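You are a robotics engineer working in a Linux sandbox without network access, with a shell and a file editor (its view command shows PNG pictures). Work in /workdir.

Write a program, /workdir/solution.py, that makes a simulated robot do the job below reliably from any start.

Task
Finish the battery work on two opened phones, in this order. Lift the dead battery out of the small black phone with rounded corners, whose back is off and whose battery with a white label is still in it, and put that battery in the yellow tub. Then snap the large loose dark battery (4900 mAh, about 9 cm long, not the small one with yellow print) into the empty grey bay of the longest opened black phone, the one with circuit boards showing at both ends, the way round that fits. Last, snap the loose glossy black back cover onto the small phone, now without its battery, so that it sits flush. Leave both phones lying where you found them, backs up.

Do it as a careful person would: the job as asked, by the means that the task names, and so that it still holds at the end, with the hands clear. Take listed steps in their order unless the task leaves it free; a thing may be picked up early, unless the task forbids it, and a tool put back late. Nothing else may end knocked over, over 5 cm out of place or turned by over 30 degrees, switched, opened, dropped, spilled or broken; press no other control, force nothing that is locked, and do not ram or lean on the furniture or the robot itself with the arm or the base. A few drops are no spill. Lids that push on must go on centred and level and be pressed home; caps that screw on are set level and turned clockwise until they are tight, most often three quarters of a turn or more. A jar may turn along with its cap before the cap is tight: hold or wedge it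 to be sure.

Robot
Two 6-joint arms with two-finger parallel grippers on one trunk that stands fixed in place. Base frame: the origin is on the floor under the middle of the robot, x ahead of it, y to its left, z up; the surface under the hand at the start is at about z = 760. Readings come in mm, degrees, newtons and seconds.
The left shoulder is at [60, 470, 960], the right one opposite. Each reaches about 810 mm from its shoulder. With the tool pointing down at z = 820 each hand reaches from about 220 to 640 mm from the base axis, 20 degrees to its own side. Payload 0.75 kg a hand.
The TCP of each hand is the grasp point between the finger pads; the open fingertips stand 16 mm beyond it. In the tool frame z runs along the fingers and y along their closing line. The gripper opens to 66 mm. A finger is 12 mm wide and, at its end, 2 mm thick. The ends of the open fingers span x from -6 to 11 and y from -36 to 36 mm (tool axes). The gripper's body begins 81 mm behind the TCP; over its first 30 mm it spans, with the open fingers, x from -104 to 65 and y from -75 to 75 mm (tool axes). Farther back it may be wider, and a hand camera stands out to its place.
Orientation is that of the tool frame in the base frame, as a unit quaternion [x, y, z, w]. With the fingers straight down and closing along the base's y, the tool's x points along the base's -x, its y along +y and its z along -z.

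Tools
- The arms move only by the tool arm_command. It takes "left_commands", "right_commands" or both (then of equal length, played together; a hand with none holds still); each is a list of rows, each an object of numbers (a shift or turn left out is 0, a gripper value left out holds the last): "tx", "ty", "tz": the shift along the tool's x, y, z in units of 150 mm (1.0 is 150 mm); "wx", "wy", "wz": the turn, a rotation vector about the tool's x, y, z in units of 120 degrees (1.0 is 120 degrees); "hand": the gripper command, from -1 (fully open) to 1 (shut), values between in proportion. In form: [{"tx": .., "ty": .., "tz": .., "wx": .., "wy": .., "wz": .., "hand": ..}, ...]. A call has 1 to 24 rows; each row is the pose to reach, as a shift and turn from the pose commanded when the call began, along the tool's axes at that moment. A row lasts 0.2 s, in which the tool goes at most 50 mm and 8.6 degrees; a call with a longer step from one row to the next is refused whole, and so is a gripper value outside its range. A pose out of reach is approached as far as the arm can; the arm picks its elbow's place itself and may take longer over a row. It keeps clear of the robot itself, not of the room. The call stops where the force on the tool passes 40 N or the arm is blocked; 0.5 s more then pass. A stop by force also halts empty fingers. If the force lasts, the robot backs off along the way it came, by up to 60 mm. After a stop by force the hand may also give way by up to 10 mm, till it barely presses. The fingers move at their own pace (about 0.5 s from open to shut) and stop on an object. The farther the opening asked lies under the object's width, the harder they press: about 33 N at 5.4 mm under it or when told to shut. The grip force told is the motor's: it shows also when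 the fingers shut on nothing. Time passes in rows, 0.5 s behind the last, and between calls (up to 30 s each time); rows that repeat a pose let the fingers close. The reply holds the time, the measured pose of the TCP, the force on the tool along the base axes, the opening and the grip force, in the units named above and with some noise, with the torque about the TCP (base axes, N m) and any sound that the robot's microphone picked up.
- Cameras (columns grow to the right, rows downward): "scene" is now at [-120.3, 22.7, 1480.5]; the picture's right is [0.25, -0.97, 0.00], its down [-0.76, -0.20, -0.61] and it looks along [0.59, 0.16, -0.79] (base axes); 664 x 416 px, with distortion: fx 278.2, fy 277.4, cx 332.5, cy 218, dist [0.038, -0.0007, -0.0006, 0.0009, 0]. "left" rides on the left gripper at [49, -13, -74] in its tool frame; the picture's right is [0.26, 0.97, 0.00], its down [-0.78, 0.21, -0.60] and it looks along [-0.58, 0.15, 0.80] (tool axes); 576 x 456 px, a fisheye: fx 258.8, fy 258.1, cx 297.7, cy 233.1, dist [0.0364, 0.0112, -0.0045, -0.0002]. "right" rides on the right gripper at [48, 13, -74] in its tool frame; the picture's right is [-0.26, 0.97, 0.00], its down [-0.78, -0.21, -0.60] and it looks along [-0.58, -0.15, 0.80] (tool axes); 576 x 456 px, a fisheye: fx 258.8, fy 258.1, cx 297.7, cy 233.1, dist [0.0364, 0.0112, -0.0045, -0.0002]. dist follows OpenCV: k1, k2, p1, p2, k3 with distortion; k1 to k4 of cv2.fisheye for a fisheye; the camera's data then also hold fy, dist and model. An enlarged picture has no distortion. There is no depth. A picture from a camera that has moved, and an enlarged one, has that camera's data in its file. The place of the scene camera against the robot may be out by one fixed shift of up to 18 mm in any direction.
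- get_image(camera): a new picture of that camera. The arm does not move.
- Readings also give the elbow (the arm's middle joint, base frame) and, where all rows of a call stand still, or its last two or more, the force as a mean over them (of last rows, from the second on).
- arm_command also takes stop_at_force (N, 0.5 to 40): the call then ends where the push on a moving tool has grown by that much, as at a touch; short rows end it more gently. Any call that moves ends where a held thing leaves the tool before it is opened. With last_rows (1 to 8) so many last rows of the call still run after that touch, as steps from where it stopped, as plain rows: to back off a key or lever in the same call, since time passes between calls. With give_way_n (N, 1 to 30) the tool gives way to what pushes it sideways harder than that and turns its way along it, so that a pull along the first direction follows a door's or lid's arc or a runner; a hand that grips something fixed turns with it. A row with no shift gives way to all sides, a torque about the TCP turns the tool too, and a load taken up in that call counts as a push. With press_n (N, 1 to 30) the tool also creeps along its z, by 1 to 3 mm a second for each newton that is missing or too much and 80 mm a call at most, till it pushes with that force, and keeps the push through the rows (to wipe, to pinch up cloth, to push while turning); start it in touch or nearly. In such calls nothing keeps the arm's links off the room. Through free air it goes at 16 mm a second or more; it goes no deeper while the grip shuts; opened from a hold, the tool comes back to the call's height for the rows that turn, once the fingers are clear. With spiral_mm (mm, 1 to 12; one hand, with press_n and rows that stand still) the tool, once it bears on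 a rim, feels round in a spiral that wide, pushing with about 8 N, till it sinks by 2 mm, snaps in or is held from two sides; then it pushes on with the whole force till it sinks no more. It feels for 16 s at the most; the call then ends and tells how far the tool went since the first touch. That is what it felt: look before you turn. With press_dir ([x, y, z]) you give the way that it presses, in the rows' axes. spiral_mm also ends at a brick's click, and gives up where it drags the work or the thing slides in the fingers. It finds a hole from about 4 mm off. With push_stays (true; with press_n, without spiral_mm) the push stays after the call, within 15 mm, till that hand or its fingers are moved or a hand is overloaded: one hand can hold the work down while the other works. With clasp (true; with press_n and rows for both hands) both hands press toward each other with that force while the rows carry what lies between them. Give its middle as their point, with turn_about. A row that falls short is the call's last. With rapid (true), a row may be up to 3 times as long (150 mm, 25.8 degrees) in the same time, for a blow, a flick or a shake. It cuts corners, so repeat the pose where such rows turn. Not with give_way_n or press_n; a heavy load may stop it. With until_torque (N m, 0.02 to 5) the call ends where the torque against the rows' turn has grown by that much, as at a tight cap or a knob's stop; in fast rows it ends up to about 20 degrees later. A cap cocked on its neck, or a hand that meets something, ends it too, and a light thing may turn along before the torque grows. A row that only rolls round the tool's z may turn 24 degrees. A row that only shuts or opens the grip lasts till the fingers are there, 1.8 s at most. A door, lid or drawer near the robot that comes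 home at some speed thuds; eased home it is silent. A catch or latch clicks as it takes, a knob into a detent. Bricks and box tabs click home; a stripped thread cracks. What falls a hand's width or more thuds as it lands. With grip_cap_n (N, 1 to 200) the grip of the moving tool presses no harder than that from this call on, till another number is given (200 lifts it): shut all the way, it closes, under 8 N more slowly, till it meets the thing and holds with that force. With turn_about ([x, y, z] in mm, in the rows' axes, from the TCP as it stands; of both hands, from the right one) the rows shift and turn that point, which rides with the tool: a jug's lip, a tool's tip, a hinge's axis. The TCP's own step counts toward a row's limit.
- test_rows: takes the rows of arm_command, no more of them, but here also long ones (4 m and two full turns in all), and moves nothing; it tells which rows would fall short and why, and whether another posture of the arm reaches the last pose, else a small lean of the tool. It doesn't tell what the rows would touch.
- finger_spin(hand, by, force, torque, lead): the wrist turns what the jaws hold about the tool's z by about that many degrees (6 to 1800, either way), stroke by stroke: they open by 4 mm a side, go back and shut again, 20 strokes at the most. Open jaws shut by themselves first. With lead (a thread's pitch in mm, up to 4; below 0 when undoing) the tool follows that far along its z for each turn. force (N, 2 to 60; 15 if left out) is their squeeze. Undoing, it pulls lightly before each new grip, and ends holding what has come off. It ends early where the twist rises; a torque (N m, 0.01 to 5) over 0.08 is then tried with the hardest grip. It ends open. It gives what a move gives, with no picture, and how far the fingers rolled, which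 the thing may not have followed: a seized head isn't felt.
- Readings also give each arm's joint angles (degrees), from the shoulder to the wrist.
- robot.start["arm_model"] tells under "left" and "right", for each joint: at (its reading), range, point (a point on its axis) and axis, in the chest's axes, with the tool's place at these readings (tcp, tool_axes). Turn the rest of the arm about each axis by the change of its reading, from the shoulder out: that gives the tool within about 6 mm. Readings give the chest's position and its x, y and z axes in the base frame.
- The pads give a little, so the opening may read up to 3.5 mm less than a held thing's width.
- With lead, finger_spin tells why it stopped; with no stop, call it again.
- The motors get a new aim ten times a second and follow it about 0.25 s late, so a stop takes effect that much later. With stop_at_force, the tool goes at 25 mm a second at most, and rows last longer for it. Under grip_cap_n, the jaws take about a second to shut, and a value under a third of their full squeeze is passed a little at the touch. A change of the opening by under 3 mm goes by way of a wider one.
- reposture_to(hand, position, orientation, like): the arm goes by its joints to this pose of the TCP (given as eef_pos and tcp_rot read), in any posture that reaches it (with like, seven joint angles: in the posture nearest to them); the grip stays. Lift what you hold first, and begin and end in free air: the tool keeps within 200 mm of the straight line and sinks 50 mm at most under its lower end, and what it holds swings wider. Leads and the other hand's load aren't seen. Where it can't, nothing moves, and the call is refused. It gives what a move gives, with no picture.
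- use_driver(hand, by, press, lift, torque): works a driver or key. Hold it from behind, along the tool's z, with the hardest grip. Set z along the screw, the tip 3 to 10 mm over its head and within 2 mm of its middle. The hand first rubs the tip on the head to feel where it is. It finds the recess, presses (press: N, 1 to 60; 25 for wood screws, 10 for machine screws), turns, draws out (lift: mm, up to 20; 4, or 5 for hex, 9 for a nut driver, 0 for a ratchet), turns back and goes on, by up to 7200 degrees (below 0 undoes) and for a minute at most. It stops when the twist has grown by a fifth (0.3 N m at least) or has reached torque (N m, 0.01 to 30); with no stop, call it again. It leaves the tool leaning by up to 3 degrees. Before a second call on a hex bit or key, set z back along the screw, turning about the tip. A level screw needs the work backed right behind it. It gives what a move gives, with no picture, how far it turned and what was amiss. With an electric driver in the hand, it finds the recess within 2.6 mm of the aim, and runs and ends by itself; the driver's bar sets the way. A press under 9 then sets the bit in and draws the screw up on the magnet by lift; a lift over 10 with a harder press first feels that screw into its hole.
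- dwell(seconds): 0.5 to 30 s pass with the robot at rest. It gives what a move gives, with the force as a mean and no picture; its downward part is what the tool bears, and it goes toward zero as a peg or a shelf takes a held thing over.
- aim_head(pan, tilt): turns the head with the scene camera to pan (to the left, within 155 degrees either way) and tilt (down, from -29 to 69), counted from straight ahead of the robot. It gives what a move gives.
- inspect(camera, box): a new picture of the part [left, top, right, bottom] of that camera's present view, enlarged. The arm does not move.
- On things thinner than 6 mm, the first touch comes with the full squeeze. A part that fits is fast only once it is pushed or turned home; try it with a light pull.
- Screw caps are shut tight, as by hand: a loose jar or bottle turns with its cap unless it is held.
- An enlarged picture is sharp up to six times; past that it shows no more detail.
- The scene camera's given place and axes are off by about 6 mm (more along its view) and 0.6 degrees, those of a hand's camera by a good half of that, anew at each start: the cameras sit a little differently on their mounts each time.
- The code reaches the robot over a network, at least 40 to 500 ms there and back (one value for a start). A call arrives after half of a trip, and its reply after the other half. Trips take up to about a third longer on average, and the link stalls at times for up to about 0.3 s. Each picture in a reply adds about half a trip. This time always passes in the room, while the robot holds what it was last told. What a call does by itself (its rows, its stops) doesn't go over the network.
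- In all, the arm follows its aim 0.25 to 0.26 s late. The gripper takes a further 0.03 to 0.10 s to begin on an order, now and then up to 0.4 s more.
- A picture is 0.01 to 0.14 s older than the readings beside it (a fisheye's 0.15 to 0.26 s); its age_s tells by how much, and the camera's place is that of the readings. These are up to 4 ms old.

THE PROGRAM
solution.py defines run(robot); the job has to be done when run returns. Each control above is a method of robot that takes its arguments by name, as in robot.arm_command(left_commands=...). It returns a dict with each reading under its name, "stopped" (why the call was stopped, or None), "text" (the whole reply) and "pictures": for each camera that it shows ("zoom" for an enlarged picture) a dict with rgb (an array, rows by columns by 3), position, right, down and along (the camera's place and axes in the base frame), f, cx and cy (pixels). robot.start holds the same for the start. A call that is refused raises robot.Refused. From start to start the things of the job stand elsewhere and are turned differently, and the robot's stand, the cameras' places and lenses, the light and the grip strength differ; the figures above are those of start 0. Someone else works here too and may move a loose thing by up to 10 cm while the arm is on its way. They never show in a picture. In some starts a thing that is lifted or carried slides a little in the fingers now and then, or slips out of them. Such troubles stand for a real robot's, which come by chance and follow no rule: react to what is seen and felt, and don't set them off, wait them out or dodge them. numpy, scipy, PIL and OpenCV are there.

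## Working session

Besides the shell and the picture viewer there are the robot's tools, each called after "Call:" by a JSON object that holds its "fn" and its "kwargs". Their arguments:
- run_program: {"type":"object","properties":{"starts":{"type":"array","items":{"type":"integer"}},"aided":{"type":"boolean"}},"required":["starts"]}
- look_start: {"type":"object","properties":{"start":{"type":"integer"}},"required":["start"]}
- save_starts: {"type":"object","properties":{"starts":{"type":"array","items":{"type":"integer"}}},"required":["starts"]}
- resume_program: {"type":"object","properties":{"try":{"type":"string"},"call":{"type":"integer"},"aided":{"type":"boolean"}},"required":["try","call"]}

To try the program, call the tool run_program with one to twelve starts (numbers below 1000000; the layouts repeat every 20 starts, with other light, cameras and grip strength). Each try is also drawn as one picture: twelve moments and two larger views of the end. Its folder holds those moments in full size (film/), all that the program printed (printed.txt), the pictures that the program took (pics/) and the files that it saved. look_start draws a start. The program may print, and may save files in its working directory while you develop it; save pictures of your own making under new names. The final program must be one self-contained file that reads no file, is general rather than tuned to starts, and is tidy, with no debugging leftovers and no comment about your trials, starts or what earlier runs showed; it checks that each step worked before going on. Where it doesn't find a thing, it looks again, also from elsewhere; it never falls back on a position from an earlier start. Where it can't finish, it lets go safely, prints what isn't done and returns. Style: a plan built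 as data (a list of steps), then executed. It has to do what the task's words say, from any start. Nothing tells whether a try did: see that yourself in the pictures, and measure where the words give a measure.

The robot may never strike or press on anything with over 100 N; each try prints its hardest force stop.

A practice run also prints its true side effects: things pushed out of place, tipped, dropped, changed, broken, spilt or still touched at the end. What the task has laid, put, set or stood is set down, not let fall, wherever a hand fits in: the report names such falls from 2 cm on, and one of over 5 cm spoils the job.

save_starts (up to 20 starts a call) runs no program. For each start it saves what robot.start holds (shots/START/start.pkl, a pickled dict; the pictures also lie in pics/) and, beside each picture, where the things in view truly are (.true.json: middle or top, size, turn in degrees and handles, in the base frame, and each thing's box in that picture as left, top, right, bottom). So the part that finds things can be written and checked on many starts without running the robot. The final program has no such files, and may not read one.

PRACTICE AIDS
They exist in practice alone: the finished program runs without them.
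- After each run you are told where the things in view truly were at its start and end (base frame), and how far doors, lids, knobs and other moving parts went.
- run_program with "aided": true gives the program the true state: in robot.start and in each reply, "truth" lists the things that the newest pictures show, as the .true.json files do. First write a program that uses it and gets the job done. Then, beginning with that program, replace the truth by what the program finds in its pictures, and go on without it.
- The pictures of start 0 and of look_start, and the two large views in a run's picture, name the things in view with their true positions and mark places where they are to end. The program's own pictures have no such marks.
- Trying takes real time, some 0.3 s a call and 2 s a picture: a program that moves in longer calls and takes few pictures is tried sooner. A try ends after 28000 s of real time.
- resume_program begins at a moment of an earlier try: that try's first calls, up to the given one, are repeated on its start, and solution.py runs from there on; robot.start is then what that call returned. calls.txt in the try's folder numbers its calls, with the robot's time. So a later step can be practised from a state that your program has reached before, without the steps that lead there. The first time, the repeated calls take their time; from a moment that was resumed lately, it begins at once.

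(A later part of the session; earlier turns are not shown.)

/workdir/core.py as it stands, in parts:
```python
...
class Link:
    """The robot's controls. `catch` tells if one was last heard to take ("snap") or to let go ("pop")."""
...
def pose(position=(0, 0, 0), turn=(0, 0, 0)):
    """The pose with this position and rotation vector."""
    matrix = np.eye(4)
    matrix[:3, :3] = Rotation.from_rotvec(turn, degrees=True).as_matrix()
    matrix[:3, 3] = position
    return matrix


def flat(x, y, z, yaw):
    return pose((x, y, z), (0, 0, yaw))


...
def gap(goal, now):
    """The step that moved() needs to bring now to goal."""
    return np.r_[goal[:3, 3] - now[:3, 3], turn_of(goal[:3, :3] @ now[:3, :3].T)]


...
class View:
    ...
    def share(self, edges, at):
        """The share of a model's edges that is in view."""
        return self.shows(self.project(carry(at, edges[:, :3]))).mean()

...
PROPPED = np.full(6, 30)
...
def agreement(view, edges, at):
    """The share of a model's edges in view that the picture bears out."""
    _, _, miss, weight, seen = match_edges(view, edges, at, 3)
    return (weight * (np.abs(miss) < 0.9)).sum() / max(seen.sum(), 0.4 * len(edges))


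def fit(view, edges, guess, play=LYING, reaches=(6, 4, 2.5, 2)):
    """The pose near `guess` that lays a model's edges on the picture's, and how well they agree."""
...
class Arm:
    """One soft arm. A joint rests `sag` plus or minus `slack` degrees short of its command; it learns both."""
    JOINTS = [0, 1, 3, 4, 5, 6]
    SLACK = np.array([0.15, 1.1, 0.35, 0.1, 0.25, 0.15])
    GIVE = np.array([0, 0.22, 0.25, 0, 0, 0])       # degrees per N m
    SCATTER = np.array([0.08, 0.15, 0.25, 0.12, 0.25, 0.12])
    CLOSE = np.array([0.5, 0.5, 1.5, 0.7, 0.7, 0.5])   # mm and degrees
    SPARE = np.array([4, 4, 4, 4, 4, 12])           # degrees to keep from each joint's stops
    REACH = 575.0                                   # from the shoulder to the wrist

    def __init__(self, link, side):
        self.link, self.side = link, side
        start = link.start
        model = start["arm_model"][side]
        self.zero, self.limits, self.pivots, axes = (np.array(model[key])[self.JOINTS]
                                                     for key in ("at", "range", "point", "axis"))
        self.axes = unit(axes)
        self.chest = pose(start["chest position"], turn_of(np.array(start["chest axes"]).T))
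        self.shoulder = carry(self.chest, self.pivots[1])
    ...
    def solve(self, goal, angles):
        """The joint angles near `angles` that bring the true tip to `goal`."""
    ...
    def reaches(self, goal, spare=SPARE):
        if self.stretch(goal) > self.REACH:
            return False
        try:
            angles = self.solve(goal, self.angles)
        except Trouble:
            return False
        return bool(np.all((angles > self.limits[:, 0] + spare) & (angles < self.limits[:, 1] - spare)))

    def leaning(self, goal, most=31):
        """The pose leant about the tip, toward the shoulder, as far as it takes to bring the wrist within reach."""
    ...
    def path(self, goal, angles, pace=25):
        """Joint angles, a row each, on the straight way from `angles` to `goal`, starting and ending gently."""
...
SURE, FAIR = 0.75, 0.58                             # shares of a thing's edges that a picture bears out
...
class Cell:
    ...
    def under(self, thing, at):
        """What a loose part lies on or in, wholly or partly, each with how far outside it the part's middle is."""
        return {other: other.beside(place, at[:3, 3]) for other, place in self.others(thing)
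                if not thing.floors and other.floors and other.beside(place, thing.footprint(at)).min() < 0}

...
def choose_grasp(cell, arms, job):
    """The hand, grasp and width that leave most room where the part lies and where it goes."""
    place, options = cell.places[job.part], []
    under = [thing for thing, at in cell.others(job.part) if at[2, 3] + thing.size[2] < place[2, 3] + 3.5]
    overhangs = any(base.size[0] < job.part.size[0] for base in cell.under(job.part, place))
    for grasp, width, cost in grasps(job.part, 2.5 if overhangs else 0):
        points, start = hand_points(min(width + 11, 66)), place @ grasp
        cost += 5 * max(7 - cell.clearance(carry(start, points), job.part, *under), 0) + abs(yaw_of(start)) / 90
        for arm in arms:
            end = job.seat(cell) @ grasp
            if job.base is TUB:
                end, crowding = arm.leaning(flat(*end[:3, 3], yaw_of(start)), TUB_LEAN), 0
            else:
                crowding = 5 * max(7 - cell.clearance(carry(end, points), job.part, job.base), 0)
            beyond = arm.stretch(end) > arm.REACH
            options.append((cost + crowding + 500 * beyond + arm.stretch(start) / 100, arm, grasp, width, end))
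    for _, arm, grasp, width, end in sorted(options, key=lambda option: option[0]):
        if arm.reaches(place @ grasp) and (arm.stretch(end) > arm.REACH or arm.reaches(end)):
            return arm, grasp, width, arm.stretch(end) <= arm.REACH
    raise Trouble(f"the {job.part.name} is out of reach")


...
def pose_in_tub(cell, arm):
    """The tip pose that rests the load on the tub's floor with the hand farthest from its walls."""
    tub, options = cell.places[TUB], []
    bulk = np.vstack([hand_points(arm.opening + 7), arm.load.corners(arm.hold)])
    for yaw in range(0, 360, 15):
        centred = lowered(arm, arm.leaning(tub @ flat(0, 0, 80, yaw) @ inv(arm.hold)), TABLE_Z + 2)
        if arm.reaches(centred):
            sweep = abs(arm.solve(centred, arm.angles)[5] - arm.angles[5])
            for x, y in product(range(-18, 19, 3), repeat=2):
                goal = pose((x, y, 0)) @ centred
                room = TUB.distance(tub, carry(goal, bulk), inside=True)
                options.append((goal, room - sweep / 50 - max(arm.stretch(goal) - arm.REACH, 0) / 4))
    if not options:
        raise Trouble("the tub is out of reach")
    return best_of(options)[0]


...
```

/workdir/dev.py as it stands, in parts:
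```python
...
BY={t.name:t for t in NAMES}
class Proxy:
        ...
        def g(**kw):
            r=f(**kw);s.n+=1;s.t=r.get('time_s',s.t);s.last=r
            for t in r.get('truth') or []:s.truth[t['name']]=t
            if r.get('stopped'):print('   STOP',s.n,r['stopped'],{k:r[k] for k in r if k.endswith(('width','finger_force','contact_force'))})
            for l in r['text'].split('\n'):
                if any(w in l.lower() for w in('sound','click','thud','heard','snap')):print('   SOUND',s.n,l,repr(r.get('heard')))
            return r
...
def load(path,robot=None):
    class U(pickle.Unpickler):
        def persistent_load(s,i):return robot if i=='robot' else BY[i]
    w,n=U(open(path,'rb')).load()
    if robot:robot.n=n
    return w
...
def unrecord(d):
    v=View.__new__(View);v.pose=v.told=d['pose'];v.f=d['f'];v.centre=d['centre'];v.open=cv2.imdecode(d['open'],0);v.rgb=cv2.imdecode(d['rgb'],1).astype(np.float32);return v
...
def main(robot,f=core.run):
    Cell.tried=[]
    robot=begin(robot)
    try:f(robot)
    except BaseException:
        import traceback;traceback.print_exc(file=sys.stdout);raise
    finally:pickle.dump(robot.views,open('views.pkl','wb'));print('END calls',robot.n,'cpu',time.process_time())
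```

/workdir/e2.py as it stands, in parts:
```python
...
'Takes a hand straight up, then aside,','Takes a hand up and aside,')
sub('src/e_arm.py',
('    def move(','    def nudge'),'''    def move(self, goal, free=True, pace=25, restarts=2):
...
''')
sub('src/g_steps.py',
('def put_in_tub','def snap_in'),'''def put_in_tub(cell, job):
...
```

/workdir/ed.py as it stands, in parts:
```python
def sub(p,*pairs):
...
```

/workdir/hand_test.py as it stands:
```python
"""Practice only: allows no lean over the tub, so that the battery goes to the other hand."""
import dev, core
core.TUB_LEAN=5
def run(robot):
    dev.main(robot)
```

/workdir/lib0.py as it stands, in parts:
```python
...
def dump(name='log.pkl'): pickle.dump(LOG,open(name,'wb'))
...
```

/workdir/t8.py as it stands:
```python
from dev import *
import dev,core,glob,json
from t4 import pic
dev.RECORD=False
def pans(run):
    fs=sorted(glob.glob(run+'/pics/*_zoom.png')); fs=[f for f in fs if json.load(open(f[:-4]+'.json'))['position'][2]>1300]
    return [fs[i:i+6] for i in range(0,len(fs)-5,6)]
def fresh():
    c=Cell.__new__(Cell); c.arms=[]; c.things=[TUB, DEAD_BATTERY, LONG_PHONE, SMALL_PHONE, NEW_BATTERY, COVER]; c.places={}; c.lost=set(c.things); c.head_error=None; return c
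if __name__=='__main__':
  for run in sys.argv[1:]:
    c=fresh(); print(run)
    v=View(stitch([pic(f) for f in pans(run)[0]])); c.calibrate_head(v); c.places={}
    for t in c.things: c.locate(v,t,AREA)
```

```bash
cd /workdir; tail -8 runs/057_start205/calls.txt | cut -c1-300; ls runs/057_start205; cat > solution.py <<'E'
def run(robot):
    import pickle
    print({k:v for k,v in robot.start.items() if k.startswith('right')})
    pickle.dump({k:v for k,v in robot.start.items() if k!='pictures'},open('st.pkl','wb'))
E
```

```text
67 146.4 s inspect
68 149.7 s arm_command
69 152.6 s arm_command
70 156.6 s arm_command
71 157.9 s arm_command
72 159.3 s arm_command
73 160.6 s arm_command
74 161.9 s arm_command
calls.txt
cp39.pkl
cp7.pkl
film
film.png
out.txt
ov
pics
printed.txt
solution.py
views.pkl
```

Call:
{"fn": "resume_program", "kwargs": {"try": "057_start205", "call": 71}}

```text
start 205: the program ran to its end; ended at 158 s after 0 calls; force stops 1, the hardest at 40 N; side effects: old battery is still touched; battery tub is still touched; picture: runs/058_start205/film.png
truly, at the start (base frame, mm): black smartphone middle [410.0, 50.0, 762.0], turned -90.0 degrees; old phone battery middle [398.0, 50.0, 766.0], turned -90.0 degrees; yellow dead cell tub middle [370.0, -90.0, 790.0], turned -90.0 degrees; opened smartphone middle [398.0, -337.0, 764.0], turned 95.0 degrees; black back cover middle [270.0, 70.0, 763.0], turned 0.0 degrees; steel screw tray middle [525.0, 120.0, 766.0], turned -86.0 degrees; large phone battery middle [260.0, -250.0, 762.0], turned 0.0 degrees; red socket switch middle [550.0, 303.0, 798.0], turned to -12.0 degrees (shut -12.0, open 12.0); white phone frame middle [577.0, -320.0, 764.0], turned -63.0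 degrees; white tablet middle [639.0, -125.0, 773.0], turned -95.0 degrees; black tablet middle [652.0, -135.0, 764.0], turned -93.0 degrees
truly, at the end (base frame, mm): black smartphone middle [412.0, 54.0, 762.0], turned -91.0 degrees; old phone battery middle [403.0, -186.0, 793.0], turned -48.0 degrees; yellow dead cell tub middle [394.0, -181.0, 790.0], turned -95.0 degrees; opened smartphone middle [398.0, -337.0, 764.0], turned 95.0 degrees; large phone battery middle [260.0, -250.0, 762.0], turned 0.0 degrees; white phone frame middle [577.0, -320.0, 764.0], turned -63.0 degrees; white tablet middle [639.0, -125.0, 773.0], turned -95.0 degrees; black tablet middle [652.0, -135.0, 764.0], turned -93.0 degrees; black back cover middle [270.0, 70.0, 763.0], turned 0.0 degrees; steel screw tray middle [525.0, 120.0, 766.0], turned -86.0 degrees; main circuit board middle [590.0, -469.0, 761.0], turned -91.0 degrees; red socket switch middle [550.0, 303.0, 798.0], turned to -12.0 degrees (shut -12.0, open 12.0); toothbrush middle [630.0, -500.0, 768.0], turned 86.0 degrees; phone chassis middle [712.0, -440.0, 763.0], turned -91.0 degrees; charging port board middle [659.0, -517.0, 761.0], turned -112.0 degrees
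truly, parts that move: red socket switch turns from -12 (shut) to 12 (open) degrees: -12 at the start, -12 to -12 on the way, -12 at the end
{'right_eef_pos': [389.8, -188.9, 808.3], 'right_tcp_rot': [-0.383, 0.862, 0.111, 0.312], 'right_contact_force': [2.0, 1.8, 1.5], 'right_mean force': [1.37, 2.04, 1.95], 'right_ft_torque': [-0.2, 0.47, 0.04], 'right_gripper_width': 40.7, 'right_finger_force': 32.5, 'right_joint angles': [39.1, 19.6, 0.0, 130.0, 160.8, 8.7, -168.9], 'right_elbow': [181.1, -371.0, 1223.0], "right joints allow a turn about the tool's z of": [350.0, -10.0]}
```

```bash
cd /workdir; cat > t16.py <<'E'
import pickle,json,glob,numpy as np
from core import *
np.set_printoptions(precision=0,suppress=True,linewidth=200)
class R:
    Refused=Exception
r=R();r.start=pickle.load(open('shots/5/start.pkl','rb'))
a=Arm(Link(r),'right')
for x,y in((200,-430),(240,-400),(200,-300),(260,-250),(260,-200),(260,-100),(340,-410),(340,-330),(400,-330),(400,-200),(370,-90),(260,0)):
    print(x,y,round(np.hypot(x-60,y+470)),[a.solve(flat(x,y,760+h,0),a.angles) for h in(0,105)])
E
python3 t16.py
```

```text
200 -430 146 [array([ 16.,  -1., 163.,   0.,  18.,  16.]), array([ 16., -30., 154.,   0.,  56.,  16.])]
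240 -400 193 [array([ 21.,   5., 153.,   0.,  22.,  21.]), array([ 21., -19., 147.,   0.,  53.,  21.])]
200 -300 220 [array([ 50.,   8., 148.,   0.,  24.,  50.]), array([ 50., -14., 142.,   0.,  52.,  50.])]
260 -250 297 [array([ 47.,  16., 132.,   0.,  32.,  47.]), array([ 47.,  -0., 127.,   0.,  53.,  47.])]
260 -200 336 [array([ 53.,  21., 123.,   0.,  36.,  53.]), array([ 53.,   6., 119.,   0.,  55.,  53.])]
260 -100 421 [array([ 61.,  31., 103.,   0.,  46.,  61.]), array([61., 20., 98.,  0., 62., 61.])]
340 -410 286 [array([ 12.,  15., 134.,   0.,  31.,  12.]), array([ 12.,  -2., 129.,   0.,  53.,  12.])]
340 -330 313 [array([ 26.,  18., 128.,   0.,  33.,  26.]), array([ 26.,   3., 123.,   0.,  54.,  26.])]
400 -330 368 [array([ 22.,  25., 116.,   0.,  39.,  22.]), array([ 22.,  11., 111.,   0.,  57.,  22.])]
400 -200 434 [array([38., 33., 99.,  0., 48., 38.]), array([38., 22., 95.,  0., 63., 38.])]
370 -90 490 [array([51., 42., 82.,  0., 56., 50.]), array([51., 32., 78.,  0., 70., 50.])]
260 0 511 [array([67., 45., 76.,  0., 59., 67.]), array([67., 36., 71.,  0., 73., 67.])]
```

```bash
cd /workdir; python3 - <<'E'
from ed import sub
sub('src/e_arm.py',
'''        return bool(np.all((angles > self.limits[:, 0] + spare) & (angles < self.limits[:, 1] - spare)))
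''','''        within = (angles > self.limits[:, 0] + spare) & (angles < self.limits[:, 1] - spare)
        return within.all() and angles[4] * np.cos(np.radians(angles[3])) > self.BEND
''',
'''    REACH = 575.0                                   # from the shoulder to the wrist
''','''    REACH = 575.0                                   # from the shoulder to the wrist
    BEND = 10                                       # degrees to keep from a straight wrist, where the forearm flips
''')
sub('src/g_steps.py',
'''    overhangs = any(base.size[0] < job.part.size[0] for base in cell.under(job.part, place))
''','''    bases = cell.under(job.part, place)
    overhangs = any(base.size[0] < job.part.size[0] for base in bases)
    handover = 8 if bases else 500
''',
'''crowding + 500 * beyond +''','''crowding + handover * beyond +''',
'''arm.leaning(tub @ flat(0, 0, 80, yaw) @ inv(arm.hold))''','''arm.leaning(tub @ flat(0, 0, 80, yaw) @ pose(-arm.hold[:3, 3]))''')
E
sh build.sh; awk 'length>120' core.py; sed -n 14,38p src/g_steps.py
cat > solution.py <<'E'
import sys; sys.path.insert(0,'/workdir')
import hand_test
def run(robot):
    hand_test.run(robot)
E
```

```text
def choose_grasp(cell, arms, job):
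    """The hand, grasp and width that leave most room where the part lies and where it goes."""
    place, options = cell.places[job.part], []
    under = [thing for thing, at in cell.others(job.part) if at[2, 3] + thing.size[2] < place[2, 3] + 3.5]
    bases = cell.under(job.part, place)
    overhangs = any(base.size[0] < job.part.size[0] for base in bases)
    handover = 8 if bases else 500
    for grasp, width, cost in grasps(job.part, 2.5 if overhangs else 0):
        points, start = hand_points(min(width + 11, 66)), place @ grasp
        cost += 5 * max(7 - cell.clearance(carry(start, points), job.part, *under), 0) + abs(yaw_of(start)) / 90
        for arm in arms:
            end = job.seat(cell) @ grasp
            if job.base is TUB:
                end, crowding = arm.leaning(flat(*end[:3, 3], yaw_of(start)), TUB_LEAN), 0
            else:
                crowding = 5 * max(7 - cell.clearance(carry(end, points), job.part, job.base), 0)
            beyond = arm.stretch(end) > arm.REACH
            options.append((cost + crowding + handover * beyond + arm.stretch(start) / 100, arm, grasp, width, end))
    for _, arm, grasp, width, end in sorted(options, key=lambda option: option[0]):
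        if arm.reaches(place @ grasp) and (arm.stretch(end) > arm.REACH or arm.reaches(end)):
            return arm, grasp, width, arm.stretch(end) <= arm.REACH
    raise Trouble(f"the {job.part.name} is out of reach")
```

```bash
cd /workdir; python3 - <<'E'
from ed import sub
sub('src/g_steps.py',
'''    handover = 8 if bases else 500
''','''    handover = 8 if bases else 500      # to free a part, a level grasp is worth a change of hands
''')
E
sh build.sh
cat > hand_test.py <<'E'
"""Practice only: allows no lean over the tub, or only steep grasps of the dead battery."""
import dev, core
def run(robot):
    if int(abs(sum(robot.start['left_eef_pos']))*10)%2:core.TUB_LEAN=5
    else:
        old=core.grasps
        core.grasps=lambda thing,h:[(a,w,c+(40 if thing.size[0]==42 and abs(a[2,2])>0.95 else 0)) for a,w,c in old(thing,h)]
    dev.main(robot)
E
```

```text
(no output)
```

Call:
{"fn": "run_program", "kwargs": {"starts": [205,225,208,202,203,211], "aided": true}}

```text
start 205: the program ran to its end; ended at 388 s after 213 calls; force stops 0; side effects: none; picture: runs/059_start205/film.png
truly, at the start (base frame, mm): black smartphone middle [410.0, 50.0, 762.0], turned -90.0 degrees; old phone battery middle [398.0, 50.0, 766.0], turned -90.0 degrees; yellow dead cell tub middle [370.0, -90.0, 790.0], turned -90.0 degrees; opened smartphone middle [398.0, -337.0, 764.0], turned 95.0 degrees; black back cover middle [270.0, 70.0, 763.0], turned 0.0 degrees; steel screw tray middle [525.0, 120.0, 766.0], turned -86.0 degrees; large phone battery middle [260.0, -250.0, 762.0], turned 0.0 degrees; red socket switch middle [550.0, 303.0, 798.0], turned to -12.0 degrees (shut -12.0, open 12.0); white phone frame middle [577.0, -320.0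, 764.0], turned -63.0 degrees; white tablet middle [639.0, -125.0, 773.0], turned -95.0 degrees; black tablet middle [652.0, -135.0, 764.0], turned -93.0 degrees
truly, at the end (base frame, mm): black smartphone middle [411.0, 49.0, 762.0], turned -90.0 degrees; old phone battery middle [368.0, -90.0, 764.0], turned -91.0 degrees; yellow dead cell tub middle [370.0, -89.0, 790.0], turned -90.0 degrees; opened smartphone middle [398.0, -335.0, 764.0], turned 96.0 degrees; large phone battery middle [410.0, -336.0, 765.0], turned 96.0 degrees; red socket switch middle [550.0, 303.0, 798.0], turned to -12.0 degrees (shut -12.0, open 12.0); white phone frame middle [577.0, -320.0, 764.0], turned -63.0 degrees; main circuit board middle [590.0, -469.0, 761.0], turned -91.0 degrees; toothbrush middle [630.0, -500.0, 768.0], turned 86.0 degrees
truly, parts that move: red socket switch turns from -12 (shut) to 12 (open) degrees: -12 at the start, -12 to -12 on the way, -12 at the end; tweezer leg turns from 0 (shut) to 3 (open) degrees: -0 at the start, -0 to -0 on the way, -0 at the end

start 225: the program ran to its end; ended at 362 s after 177 calls; force stops 0; side effects: none; picture: runs/059_start225/film.png
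truly, at the start (base frame, mm): black smartphone middle [410.0, 50.0, 762.0], turned -90.0 degrees; old phone battery middle [398.0, 50.0, 766.0], turned -90.0 degrees; yellow dead cell tub middle [370.0, -90.0, 790.0], turned -90.0 degrees; opened smartphone middle [398.0, -337.0, 764.0], turned 95.0 degrees; black back cover middle [270.0, 70.0, 763.0], turned 0.0 degrees; steel screw tray middle [525.0, 120.0, 766.0], turned -86.0 degrees; red socket switch middle [550.0, 303.0, 798.0], turned to -12.0 degrees (shut -12.0, open 12.0); large phone battery middle [260.0, -250.0, 762.0], turned 0.0 degrees; white tablet middle [639.0, -125.0, 773.0], turned -95.0 degrees
truly, at the end (base frame, mm): black smartphone middle [409.0, 50.0, 762.0], turned -90.0 degrees; old phone battery middle [373.0, -91.0, 764.0], turned -90.0 degrees; yellow dead cell tub middle [370.0, -90.0, 790.0], turned -90.0 degrees; opened smartphone middle [398.0, -337.0, 764.0], turned 95.0 degrees; large phone battery middle [409.0, -338.0, 765.0], turned 95.0 degrees; red socket switch middle [550.0, 303.0, 798.0], turned to -12.0 degrees (shut -12.0, open 12.0); white phone frame middle [577.0, -320.0, 764.0], turned -63.0 degrees; main circuit board middle [590.0, -469.0, 761.0], turned -91.0 degrees; toothbrush middle [630.0, -500.0, 768.0], turned 86.0 degrees; steel screw tray middle [525.0, 120.0, 766.0], turned -86.0 degrees
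truly, parts that move: red socket switch turns from -12 (shut) to 12 (open) degrees: -12 at the start, -12 to -12 on the way, -12 at the end; tweezer leg turns from 0 (shut) to 3 (open) degrees: -0 at the start, -0 to -0 on the way, -0 at the end

start 208: the program ran to its end; ended at 180 s after 122 calls; force stops 0; side effects: none; picture: runs/059_start208/film.png
truly, at the start (base frame, mm): black smartphone middle [410.0, 100.0, 762.0], turned -90.0 degrees; old phone battery middle [398.0, 100.0, 766.0], turned -90.0 degrees; yellow dead cell tub middle [370.0, -40.0, 790.0], turned -90.0 degrees; opened smartphone middle [343.0, -314.0, 764.0], turned -67.0 degrees; black back cover middle [270.0, 120.0, 763.0], turned 0.0 degrees; steel screw tray middle [525.0, 170.0, 766.0], turned -86.0 degrees; large phone battery middle [260.0, -200.0, 762.0], turned 0.0 degrees; red socket switch middle [550.0, 353.0, 798.0], turned to -12.0 degrees (shut -12.0, open 12.0); white tablet middle [639.0, -75.0, 773.0], turned -95.0 degrees; black tablet middle [652.0, -85.0, 764.0], turned -93.0 degrees; white phone frame middle [577.0, -270.0, 764.0], turned -63.0 degrees
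truly, at the end (base frame, mm): black smartphone middle [411.0, 103.0, 762.0], turned -90.0 degrees; old phone battery middle [368.0, -46.0, 764.0], turned -90.0 degrees; yellow dead cell tub middle [370.0, -40.0, 790.0], turned -90.0 degrees; opened smartphone middle [342.0, -312.0, 764.0], turned -67.0 degrees; large phone battery middle [331.0, -315.0, 765.0], turned -67.0 degrees; red socket switch middle [550.0, 353.0, 798.0], turned to -12.0 degrees (shut -12.0, open 12.0); main circuit board middle [590.0, -419.0, 761.0], turned -91.0 degrees; white phone frame middle [577.0, -270.0, 764.0], turned -63.0 degrees; black back cover middle [411.0, 103.0, 767.0], turned -90.0 degrees; toothbrush middle [630.0, -450.0, 768.0], turned 86.0 degrees; steel screw tray middle [525.0, 170.0, 766.0], turned -86.0 degrees
truly, parts that move: red socket switch turns from -12 (shut) to 12 (open) degrees: -12 at the start, -12 to -12 on the way, -12 at the end; tweezer leg turns from 0 (shut) to 3 (open) degrees: -0 at the start, -0 to -0 on the way, -0 at the end

start 202: the program ran to its end; ended at 273 s after 152 calls; force stops 0; side effects: none; picture: runs/059_start202/film.png
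truly, at the start (base frame, mm): black smartphone middle [410.0, 150.0, 762.0], turned -90.0 degrees; old phone battery middle [398.0, 150.0, 766.0], turned -90.0 degrees; yellow dead cell tub middle [370.0, 10.0, 790.0], turned -90.0 degrees; opened smartphone middle [378.0, -164.0, 764.0], turned 36.0 degrees; large phone battery middle [260.0, -150.0, 762.0], turned 0.0 degrees; black back cover middle [270.0, 170.0, 763.0], turned 0.0 degrees; white phone frame middle [577.0, -219.0, 764.0], turned -63.0 degrees; white tablet middle [639.0, -24.0, 773.0], turned -95.0 degrees; steel screw tray middle [525.0, 220.0, 766.0], turned -86.0 degrees; black tablet middle [652.0, -34.0, 764.0], turned -93.0 degrees; main circuit board middle [591.0, -368.0, 761.0], turned -91.0 degrees; red socket switch middle [550.0, 403.0, 798.0], turned to -12.0 degrees (shut -12.0, open 12.0)
truly, at the end (base frame, mm): black smartphone middle [410.0, 148.0, 762.0], turned -90.0 degrees; old phone battery middle [367.0, 10.0, 764.0], turned -90.0 degrees; yellow dead cell tub middle [370.0, 10.0, 790.0], turned -90.0 degrees; opened smartphone middle [377.0, -165.0, 764.0], turned 36.0 degrees; red socket switch middle [550.0, 403.0, 798.0], turned to -12.0 degrees (shut -12.0, open 12.0); large phone battery middle [382.0, -175.0, 765.0], turned 36.0 degrees; black back cover middle [410.0, 148.0, 767.0], turned -90.0 degrees; steel screw tray middle [525.0, 220.0, 766.0], turned -86.0 degrees; main circuit board middle [591.0, -368.0, 761.0], turned -91.0 degrees; toothbrush middle [630.0, -400.0, 768.0], turned 86.0 degrees; white phone frame middle [577.0, -219.0, 764.0], turned -63.0 degrees; small charging plug middle [627.0, -534.0, 763.0], turned 123.0 degrees; charging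 port board middle [659.0, -417.0, 761.0], turned -112.0 degrees; silver screwdriver middle [647.0, -494.0, 765.0], turned -63.0 degrees
truly, parts that move: red socket switch turns from -12 (shut) to 12 (open) degrees: -12 at the start, -12 to -12 on the way, -12 at the end; side power key slides from 0 (shut) to 0 (open) mm: -0 at the start, -0 to -0 on the way, -0 at the end

start 203: the program ran to its end; ended at 314 s after 203 calls; force stops 0; side effects: none; picture: runs/059_start203/film.png
truly, at the start (base frame, mm): black smartphone middle [460.0, 150.0, 762.0], turned -90.0 degrees; old phone battery middle [448.0, 150.0, 766.0], turned -90.0 degrees; yellow dead cell tub middle [420.0, 10.0, 790.0], turned -90.0 degrees; opened smartphone middle [408.0, -192.0, 764.0], turned 168.0 degrees; black back cover middle [320.0, 170.0, 763.0], turned 0.0 degrees; large phone battery middle [310.0, -150.0, 762.0], turned 0.0 degrees; steel screw tray middle [575.0, 220.0, 766.0], turned -86.0 degrees; white phone frame middle [627.0, -219.0, 764.0], turned -63.0 degrees; red socket switch middle [600.0, 403.0, 798.0], turned to -12.0 degrees (shut -12.0, open 12.0)
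truly, at the end (base frame, mm): black smartphone middle [462.0, 144.0, 762.0], turned -88.0 degrees; old phone battery middle [424.0, 4.0, 764.0], turned -91.0 degrees; yellow dead cell tub middle [420.0, 10.0, 790.0], turned -90.0 degrees; opened smartphone middle [409.0, -192.0, 764.0], turned 168.0 degrees; large phone battery middle [413.0, -182.0, 765.0], turned 168.0 degrees; red socket switch middle [600.0, 403.0, 798.0], turned to -12.0 degrees (shut -12.0, open 12.0); black back cover middle [462.0, 144.0, 767.0], turned -88.0 degrees; steel screw tray middle [575.0, 220.0, 766.0], turned -86.0 degrees; main circuit board middle [641.0, -368.0, 761.0], turned -91.0 degrees
truly, parts that move: red socket switch turns from -12 (shut) to 12 (open) degrees: -12 at the start, -12 to -12 on the way, -12 at the end

start 211: the program ran to its end; ended at 424 s after 277 calls; force stops 0; side effects: none; picture: runs/059_start211/film.png
truly, at the start (base frame, mm): black smartphone middle [410.0, 100.0, 762.0], turned -90.0 degrees; old phone battery middle [398.0, 100.0, 766.0], turned -90.0 degrees; yellow dead cell tub middle [370.0, -40.0, 790.0], turned -90.0 degrees; opened smartphone middle [405.0, -259.0, 764.0], turned -39.0 degrees; black back cover middle [270.0, 120.0, 763.0], turned 0.0 degrees; large phone battery middle [260.0, -200.0, 762.0], turned 0.0 degrees; steel screw tray middle [525.0, 170.0, 766.0], turned -86.0 degrees; white phone frame middle [577.0, -270.0, 764.0], turned -63.0 degrees; red socket switch middle [550.0, 353.0, 798.0], turned to -12.0 degrees (shut -12.0, open 12.0); white tablet middle [639.0, -75.0, 773.0], turned -95.0 degrees; black tablet middle [652.0, -85.0, 764.0], turned -93.0 degrees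; main circuit board middle [590.0, -419.0, 761.0], turned -91.0 degrees
truly, at the end (base frame, mm): black smartphone middle [410.0, 98.0, 762.0], turned -91.0 degrees; old phone battery middle [367.0, -51.0, 764.0], turned -91.0 degrees; yellow dead cell tub middle [370.0, -40.0, 790.0], turned -90.0 degrees; opened smartphone middle [405.0, -260.0, 764.0], turned -39.0 degrees; large phone battery middle [396.0, -267.0, 765.0], turned -39.0 degrees; red socket switch middle [550.0, 353.0, 798.0], turned to -12.0 degrees (shut -12.0, open 12.0); main circuit board middle [590.0, -419.0, 761.0], turned -91.0 degrees; white phone frame middle [577.0, -270.0, 764.0], turned -63.0 degrees; black back cover middle [410.0, 98.0, 767.0], turned -91.0 degrees; steel screw tray middle [525.0, 170.0, 766.0], turned -86.0 degrees; toothbrush middle [630.0, -450.0, 768.0], turned 86.0 degrees
truly, parts that move: red socket switch turns from -12 (shut) to 12 (open) degrees: -12 at the start, -12 to -12 on the way, -12 at the end; side power key slides from 0 (shut) to 0 (open) mm: -0 at the start, -0 to -0 on the way, -0 at the end; tweezer leg turns from 0 (shut) to 3 (open) degrees: -0 at the start, -0 to -0 on the way, -0 at the end
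```

```bash
cd /workdir; python3 rep.py 059 | sed 's/NF S upturned [0-9./]* | //g' | cut -c1-1300
```

```text
059_start202 DONE | grasp left [ 0. 0. 1.67 20. -0. 90. ] | grasp left [ 0. 0. 1.67 20. -0. 90. ] | 24'pop' | 25'snap' | 30'pop' | DONE | SLIP62 | 108'snap' | DONE | 146'snap' | DONE | END calls 152 cpu 23.901974853
059_start203 DONE | 26'pop' | SLIP29 | SLIP54 | DONE | 134'snap' | DONE | SLIP160 | MOVED S back [-10.1, -2.3, -0.0, 4.0] 0.87 | grasp left [ 0. 18.3 0. 0. 0. 90. ] | grasp left [ 0. 18.3 0. 0. 0. 90. ] | low H back 0.65 | 197'snap' | DONE | END calls 203 cpu 37.434359782
059_start205 DONE | 26'pop' | SLIP28 | set_down | Trouble: the dead battery is laid down for the other hand | DONE | SLIP117 | MOVED S large [-7.3, 7.9, 5.7, -2.5] 0.99 | 166'snap' | DONE | 207'snap' | DONE | END calls 213 cpu 39.703228888
059_start208 DONE | 25'pop' | DONE | 79'snap' | DONE | 116'snap' | DONE | END calls 122 cpu 21.294445489
059_start211 DONE | grasp left [ 0. 0. 1.67 20. -0. 90. ] | grasp left [ 0. 0. 1.67 20. -0. 90. ] | 23'pop' | DONE | 77'snap' | DONE | SLIP109 | MOVED S back [-5.2, 2.0, -0.0, -0.4] 0.88 | low H back 0.64 | NF H back 0.54/1.0 | Trouble: the back cover does not show where it was | low H back 0.63 | NF H back 0.5/0.98 | Trouble: the back cover does not show where it was | low H back 0.63 | NF H back 0.55/0.98 | Trouble: the back cover does not show where it was | low H back 0.66 | NF H back 0.55/0.98 | Trouble: the back cover does not show where it was | low H back 0.66 | NF H back 0.51/0.97 | Trouble: the back cover does not show where it was | NF H back 0.57/1.0 | Trouble: the back cover does not show where it was | low H back 0.61 | NF H back 0.55/0.98 | Trouble: the back cover does not show where it was | low H back 0.66 | 271'snap' | DONE |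 END calls 277 cpu 43.707308147
059_start225 DONE | 23'pop' | set_down | Trouble: the dead battery is laid down for the other hand | DONE | 132'snap' | DONE | 171'snap' | DONE | END calls 177 cpu 31.076253756
```

```bash
cd /workdir; grep -E "back cover|grasp" runs/059_start211/out.txt | cut -c1-170 | sed -n 8,32p; ls runs/059_start211/ov | grep back | tr '\n' ' '; python3 - <<'E'
import cv2,numpy as np,glob
f=sorted(glob.glob('/workdir/runs/059_start211/ov/*back.jpg'))
ims=[cv2.imread(p) for p in f[:6]]
cv2.imwrite('/workdir/v/a.png',np.vstack([np.hstack(ims[:3]),np.hstack(ims[3:6])]))
E
```

```text
  grasp left [ 0.  0.  0.  0.  0. 90.] (57, np.True_) cpu 0.1
     locate H back cover ok [281.2 118.5 760.   -0.    0.    0.2] d [-0.1  0.  -0.   0. ] scores [0.86] seen 1.00 cpu 0.0
  grasp left [ 0.  0.  0.  0.  0. 90.] (57, np.True_) cpu 0.1
     locate H back cover ok [280.9 118.6 760.    0.   -0.   -0.1] d [-0.2  0.  -0.  -0.3] scores [0.86] seen 1.00 cpu 0.0
     locate H back cover ok [281.1 118.5 760.   -0.    0.   -0. ] d [ 0.2 -0.1  0.   0. ] scores [0.89] seen 1.00 cpu 0.0
   TRUE back cover {'centre': [270.0, 119.0, 789.0], 'yaw': 0.0, 'tilt': 0, 'foot_top_z': [786.0, 793.0]}
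     hold back cover [ -1.86   0.22  -0.24   0.01   0.02 -89.8 ] score 0.80
   TRUE back cover {'centre': [435.0, 163.0, 763.0], 'yaw': -90.0, 'tilt': 0, 'foot_top_z': [760.0, 766.0]}
   TRUE back cover {'centre': [435.0, 163.0, 763.0], 'yaw': -90.0, 'tilt': 0, 'foot_top_z': [760.0, 766.0]}
     locate S back cover ok [446.3 160.7 760.   -0.    0.  -90.2] d [-5.2  2.  -0.  -0.4] scores [0.88] seen 1.00 cpu 0.0
  grasp left [ 0.  0.  0.  0.  0. 90.] (57, np.True_) cpu 0.1
     locate H back cover ok [446.3 160.6 760.   -0.    0.  -90. ] d [-0.  -0.2 -0.   0.3] scores [0.92] seen 1.00 cpu 0.0
  grasp left [ 0.  0.  0.  0.  0. 90.] (57, np.True_) cpu 0.1
     locate H back cover ok [445.1 160.2 760.    0.   -0.  -90.4] d [-1.2 -0.4  0.  -0.5] scores [0.64, 0.52, 0.52] seen 1.00 cpu 0.6
     locate H back cover NOT FOUND [442.7 160.7 760.   -0.    0.  -90.8] d [-2.4  0.5 -0.  -0.3] scores [0.54, 0.47, 0.45] seen 1.00 cpu 0.6
   TRUE back cover {'centre': [435.0, 163.0, 763.0], 'yaw': -90.0, 'tilt': 0, 'foot_top_z': [760.0, 766.0]}
   TRUE back cover {'centre': [435.0, 163.0, 763.0], 'yaw': -90.0, 'tilt': 0, 'foot_top_z': [760.0, 766.0]}
Trouble: the back cover does not show where it was
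     locate S back cover ok [446.3 160.8 760.    0.    0.  -90.3] d [1.2 0.6 0.  0.2] scores [0.9] seen 1.00 cpu 0.0
  grasp left [ 0.  0.  0.  0.  0. 90.] (57, np.True_) cpu 0.1
     locate H back cover ok [446.3 160.5 760.   -0.    0.  -89.9] d [-0.  -0.3 -0.   0.3] scores [0.9] seen 1.00 cpu 0.0
  grasp left [ 0.  0.  0.  0.  0. 90.] (57, np.True_) cpu 0.1
     locate H back cover ok [445.1 160.3 760.   -0.    0.  -90.4] d [-1.2 -0.2 -0.  -0.5] scores [0.63, 0.61, 0.61] seen 1.00 cpu 0.6
     locate H back cover NOT FOUND [442.7 160.2 760.   -0.    0.  -91.1] d [-2.4 -0.1  0.  -0.7] scores [0.5, 0.43, 0.43] seen 0.98 cpu 0.6
   TRUE back cover {'centre': [435.0, 163.0, 763.0], 'yaw': -90.0, 'tilt': 0, 'foot_top_z': [760.0, 766.0]}
094_back.jpg 096_back.jpg 104_back.jpg 122_back.jpg 124_back.jpg 135_back.jpg 146_back.jpg 148_back.jpg 155_back.jpg 166_back.jpg 168_back.jpg 172_back.jpg 183_back.jpg 185_back.jpg 189_back.jpg 200_back.jpg 202_back.jpg 208_back.jpg 219_back.jpg 221_back.jpg 232_back.jpg 234_back.jpg 238_back.jpg 249_back.jpg 251_back.jpg 254_back.jpg 275_back.jpg 
```

View /workdir/v/a.png

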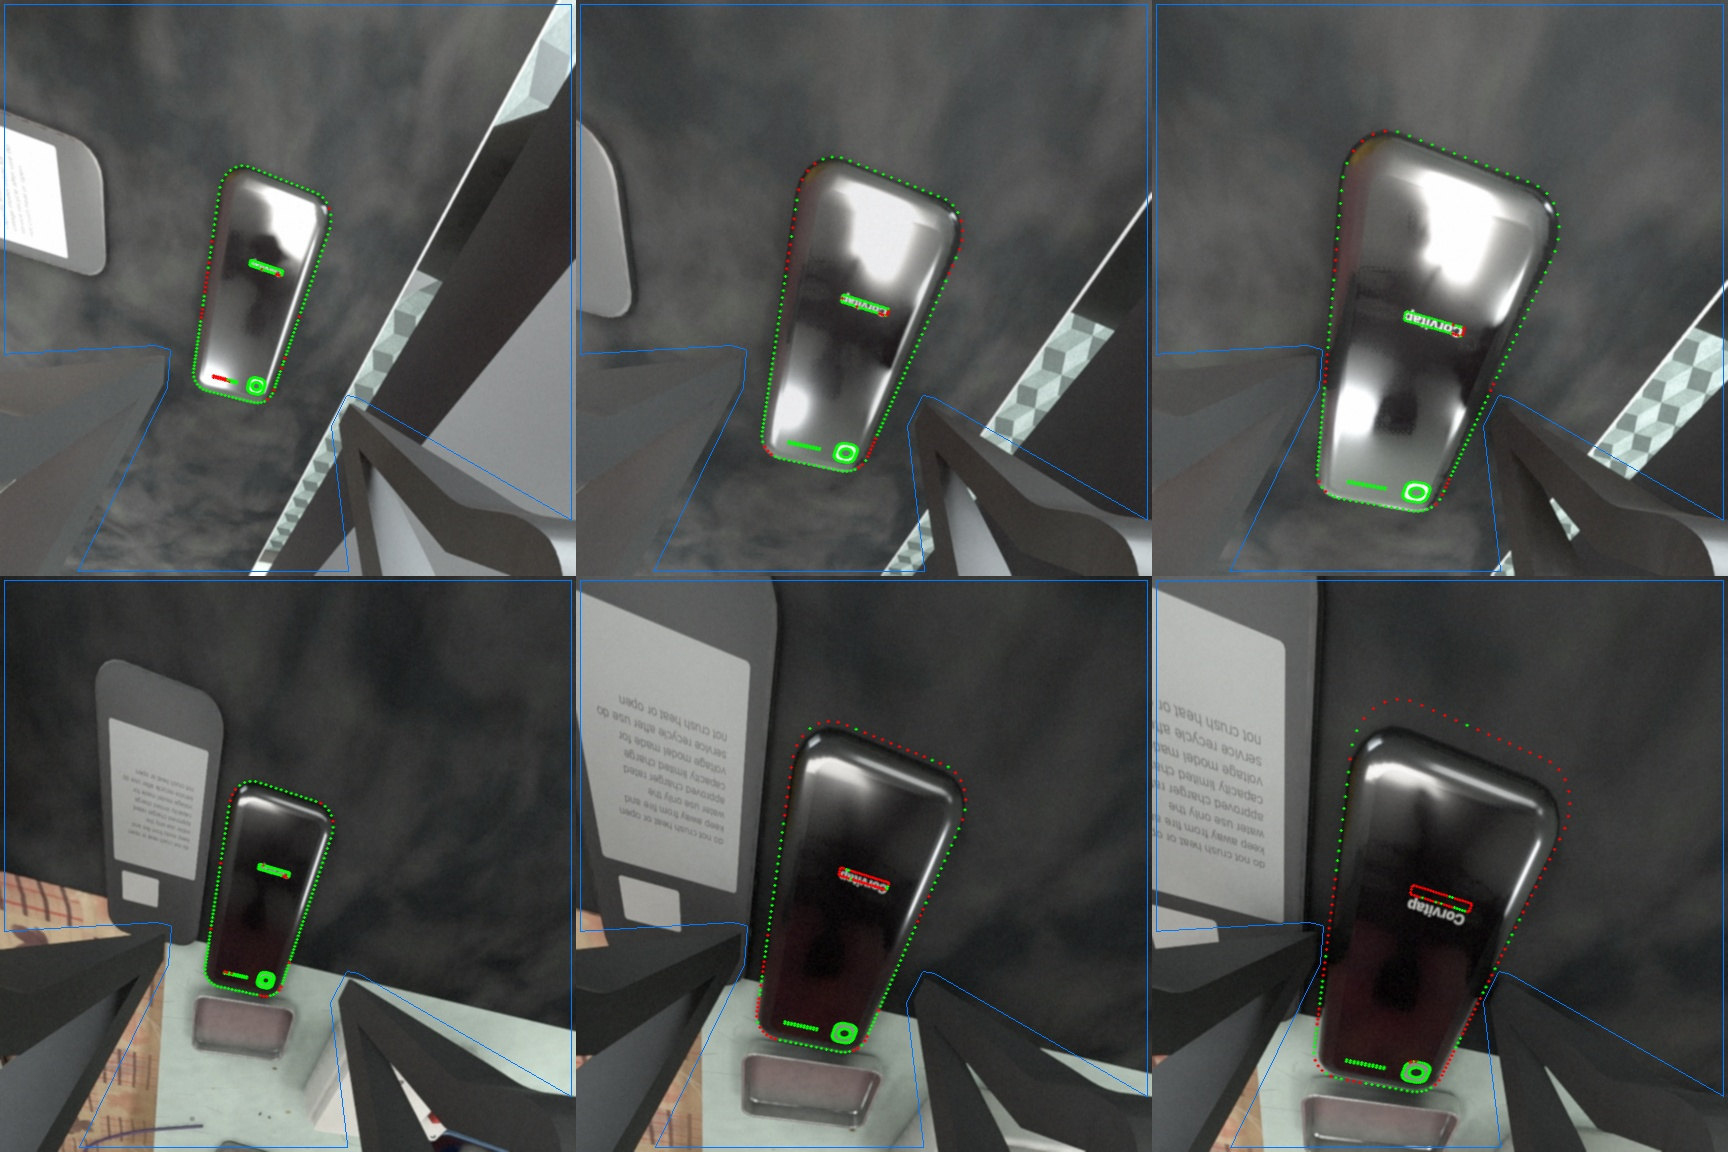

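```bash
cd /workdir; awk '/ 11[0-9] |12[0-9] |13[0-5] /' runs/059_start211/out.txt | grep -E "^ +1(2|3)[0-9] " | cut -c1-170; grep -E "^ +2(49|5[0-9]|6[0-9]) look" runs/059_start211/out.txt | cut -c1-170; ls runs/059_start211 runs/059_start211/pics | head -30 | tr '\n' ' '; cat t13.py | head -40
```

```text
  120 grip left 68 65.4
  121 t193.1 move left [446.3 160.7 865.   -0.    0.   -0.2] miss [ -5.8  -1.9 -10.9   1.1   1.   -0. ] F [3.9, -5.6, 1.0] w 65.4 
  122 look left tip [438.9 159.6 853.2   0.1   0.9  -0.8] derr [-1.6  0.8 -0.9 -1.  -0.1 -0.6] area 25568 cpu 0.2 
  123 t196.3 move left [446.3 160.6 786.   -0.    0.    0. ] miss [ 1.8 -0.6 -2.2 -0.1  0.   0.1] F [4.9, -4.7, -2.2] w 65.4 
  124 look left tip [448.3 159.2 782.9   0.5   0.4   0.1] derr [ 0.3 -0.7 -0.8  0.6  0.4  0.1] area 5191 cpu 0.1 
  125 t199.3 move left [445.1 160.2 771.    0.   -0.   -0.4] miss [ 0.9 -1.1  1.5 -0.  -0.  -0. ] F [3.0, -2.6, -1.2] w 65.4 
    126 nudge miss [ 1.2 -1.5  0.2 -0.1  0.  -0.2] F [-10.7, 8.5, -0.5]
    127 nudge miss [ 0.8 -0.4  0.6  0.1  0.2  0.1] F [-5.6, 4.1, -1.7]
    128 nudge miss [ 1.8  0.7 -0.5  0.1  0.3  0. ] F [-4.7, 3.7, -1.3]
    129 nudge miss [ 1.6  0.7 -0.3  0.1  0.4  0. ] F [-1.1, 0.5, -2.5]
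    130 nudge miss [ 1.3  1.  -0.2  0.1  0.4  0. ] F [-7.2, 6.6, -2.1]
    131 nudge miss [1.6 0.4 0.3 0.1 0.4 0. ] F [-6.6, 6.1, -1.0]
    132 nudge miss [1.4 0.4 0.3 0.1 0.4 0. ] F [1.5, -1.9, -1.6]
    133 nudge miss [-0.6  1.1 -0.5  0.3  0.7  0.1] F [1.4, 1.2, -2.0]
  134 t214.5 move left [445.1 160.2 758.5   0.   -0.   -0.4] miss [-0.1 -0.3  1.2  0.   0.1  0.3] F [-0.2, -0.7, 2.2] w 65.7 {'free': False, 'pace': 1.2}
  135 look left tip [445.4 161.2 758.4   0.4   1.3   0.5] derr [ 0.4  1.3 -1.3  0.5  1.2  0.6] area 2688 cpu 0.1 
  249 look left tip [445.2 159.2 855.7  -0.2  -0.8  -0.9] derr [-0.8 -0.3  1.8 -1.  -1.8 -0.8] area 26235 cpu 0.2 
  251 look left tip [446.2 159.6 785.3   0.8   0.1   0.3] derr [ 0.8 -0.7 -0.9  0.7  0.2  0.2] area 5475 cpu 0.1 
  254 look left tip [446.1 162.3 760.9  -0.8  -0.1  -0.1] derr [-0.   0.6  1.3 -0.8  0.1  0.4] area 3072 cpu 0.2 
  258 look left tip [446.3 163.1 785.3  -0.9  -0.4  -0.2] derr [-0.1  0.1 -0.4  0.1 -0.2 -0. ] area 11746 cpu 0.1 
  261 look left tip [456.5 156.8 790.7   0.1  -0.7  -1.6] derr [-0.3 -0.5 -0.1  0.1 -0.2 -0.2] area 13023 cpu 0.2 
  264 look left tip [422.5  94.6 782.9   0.   -0.4  -1.7] derr [ 0.1  0.3  0.4  0.   0.2 -0.2] area 9122 cpu 0.1 
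  269 look left tip [420.9  95.1 765.7  -0.   -0.6  -1.4] derr [-0.4 -0.2  0.2  0.1 -0.   0.1] area 9981 cpu 0.1 
runs/059_start211: calls.txt cp106.pkl cp112.pkl cp137.pkl cp157.pkl cp174.pkl cp191.pkl cp210.pkl cp223.pkl cp240.pkl cp256.pkl cp38.pkl cp56.pkl cp7.pkl cp84.pkl film film.png out.txt ov pics printed.txt solution.py views.pkl  runs/059_start211/pics: 000_left.json 000_left.png 000_right.json 000_right.png from t8 import *
import io,contextlib
Cell.tried=[]
CASES=[('047_start103',(430,106),(1,2,3,4)),('047_start105',(390,137),(2,4,5)),('042_start6',(445,134),(-1,))]
for run,true,idx in CASES:
    P=pans('runs/'+run);c=fresh();print(run)
    with contextlib.redirect_stdout(io.StringIO()):
        first=View(stitch([pic(f) for f in (P if '042' not in run else pans('runs/040_start6'))[0]]));c.calibrate_head(first)
    for k in idx:
        v=View(stitch([pic(f) for f in P[k]]));v.pose=moved(v.told,c.head_error)
        with contextlib.redirect_stdout(io.StringIO()):
            for t in c.things:
                if t is not DEAD_BATTERY:c.locate(v,t,AREA)
        c.lose(UPTURNED_BATTERY);c.locate(v,UPTURNED_BATTERY,AREA);c.lose(UPTURNED_BATTERY)
```

```bash
cd /workdir; cat > t17.py <<'E'
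import pickle,glob,sys
from dev import *
from multiprocessing import Pool
def one(f):
    out=[]
    for d in pickle.load(open(f,'rb')):
        if d['kind']=='hold':continue
        v=unrecord(d);t=BY[d['thing']];s=agreement(v,t.edges,d['at'])
        if s<SURE:
            for reaches in((12,8,6,4,3,2),):
                at,m=fit(v,t.edges,d['at'],PROPPED,reaches);g=gap(at,d['at'])
                if m>s+.12 and m>FAIR or '059_start211' in f:out.append(f"{f[5:-10]} {d['n']} {t.name} {s:.2f}->{m:.2f} seen {v.share(t.edges,at):.2f} {g.round(1)} {norm(g):.1f}")
    return out
if __name__=='__main__':
    with Pool(4) as p:
        for o in p.map(one,sorted(glob.glob('runs/05[0-9]*/views.pkl'))):
            for l in o:print(l)
E
nproc; time python3 t17.py
```

```text
2
050_start116 39 yellow tub 0.68->0.97 seen 0.75 [-0.2  2.1 -0.1  0.   0.2  0. ] 2.2
050_start134 67 long phone 0.61->0.74 seen 0.40 [-0.1 -0.  -0.4 -0.2 -0.2  0.1] 0.5
050_start135 35 yellow tub 0.75->0.99 seen 0.54 [ 0.   0.2  0.8 -0.4 -0.  -0. ] 0.9
051_start143 31 yellow tub 0.73->0.99 seen 0.59 [ 0.1 -0.   1.  -0.7 -0.1 -0. ] 1.2
051_start143 63 long phone 0.61->0.87 seen 0.57 [-1.2 -2.   1.1  0.6 -0.1  0.4] 2.7
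052_start165 246 upturned battery 0.66->0.80 seen 0.77 [-29.2  31.2  47.5  -0.2   0.6  -0.1] 63.9
052_start165 257 upturned battery 0.52->0.65 seen 1.00 [ 11.8 -39.5 -24.9  25.4  -9.2  10.3] 56.2
053_start170 33 yellow tub 0.71->1.00 seen 0.56 [ 0.2  1.  -1.5 -0.2 -0.  -0. ] 1.8
053_start173 222 back cover 0.69->0.87 seen 0.93 [-0.1 -0.3 -0.1 -1.9 -1.6 -0.4] 2.5
054_start181 33 yellow tub 0.74->0.99 seen 0.55 [-0.1  0.3  1.4 -0.5 -0.1 -0.1] 1.5
055_start205 34 small phone 0.30->0.88 seen 0.52 [-3.6 -2.8 14.7  0.2 -8.8 -1.7] 17.8
055_start214 284 small phone 0.26->0.98 seen 0.49 [ -1.4   4.   26.4  -0.6 -10.4   1.8] 28.7
059_start211 30 yellow tub 0.71->1.00 seen 0.60 [ 0.1  1.2 -2.5 -0.3  0.2 -0. ] 2.8
059_start211 124 back cover 0.64->0.88 seen 1.00 [ 1.1  0.2 -1.  -0.3  0.2  0.1] 1.6
059_start211 135 back cover 0.54->0.90 seen 1.00 [ 4.1  0.4 -2.6  0.6  1.6  1. ] 5.2
059_start211 148 back cover 0.63->0.87 seen 1.00 [ 1.   0.3 -1.2 -0.4 -0.1 -0.1] 1.7
059_start211 155 back cover 0.50->0.90 seen 1.00 [ 3.7  0.4 -2.2  0.5  1.6  0.9] 4.7
059_start211 168 back cover 0.62->0.88 seen 1.00 [ 1.   0.2 -1.2 -0.2 -0.  -0. ] 1.6
059_start211 172 back cover 0.56->0.89 seen 1.00 [ 3.7  0.8 -2.4  0.7  1.4  0.4] 4.8
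059_start211 185 back cover 0.66->0.90 seen 1.00 [ 0.9  0.2 -1.  -0.2  0.1 -0. ] 1.4
059_start211 189 back cover 0.56->0.89 seen 1.00 [ 3.8  0.9 -2.5  0.7  1.3  0.4] 4.9
059_start211 202 back cover 0.66->0.87 seen 1.00 [ 1.5  0.2 -1.2 -0.5  0.6  0.2] 2.1
059_start211 208 back cover 0.50->0.68 seen 1.00 [ 2.5  0.3 -1.7  1.1  0.8  0.7] 3.4
059_start211 221 back cover 0.57->0.88 seen 1.00 [ 1.4  0.1 -1.3 -0.1  0.3  0.3] 2.0
059_start211 234 back cover 0.61->0.90 seen 1.00 [ 1.2  0.2 -1.3 -0.2  0.1  0.1] 1.8
059_start211 238 back cover 0.55->0.90 seen 1.00 [ 3.9  0.8 -2.4  0.5  1.7  0.6] 5.0
059_start211 251 back cover 0.66->0.90 seen 1.00 [ 1.   0.2 -1.1 -0.2  0.   0. ] 1.6
059_start211 264 small phone 0.00->0.00 seen 0.00 [0. 0. 0. 0. 0. 0.] 0.0
059_start211 269 small phone 0.00->0.00 seen 0.00 [0. 0. 0. 0. 0. 0.] 0.0
real	0m13.315s
user	0m24.955s
sys	0m0.636s
```

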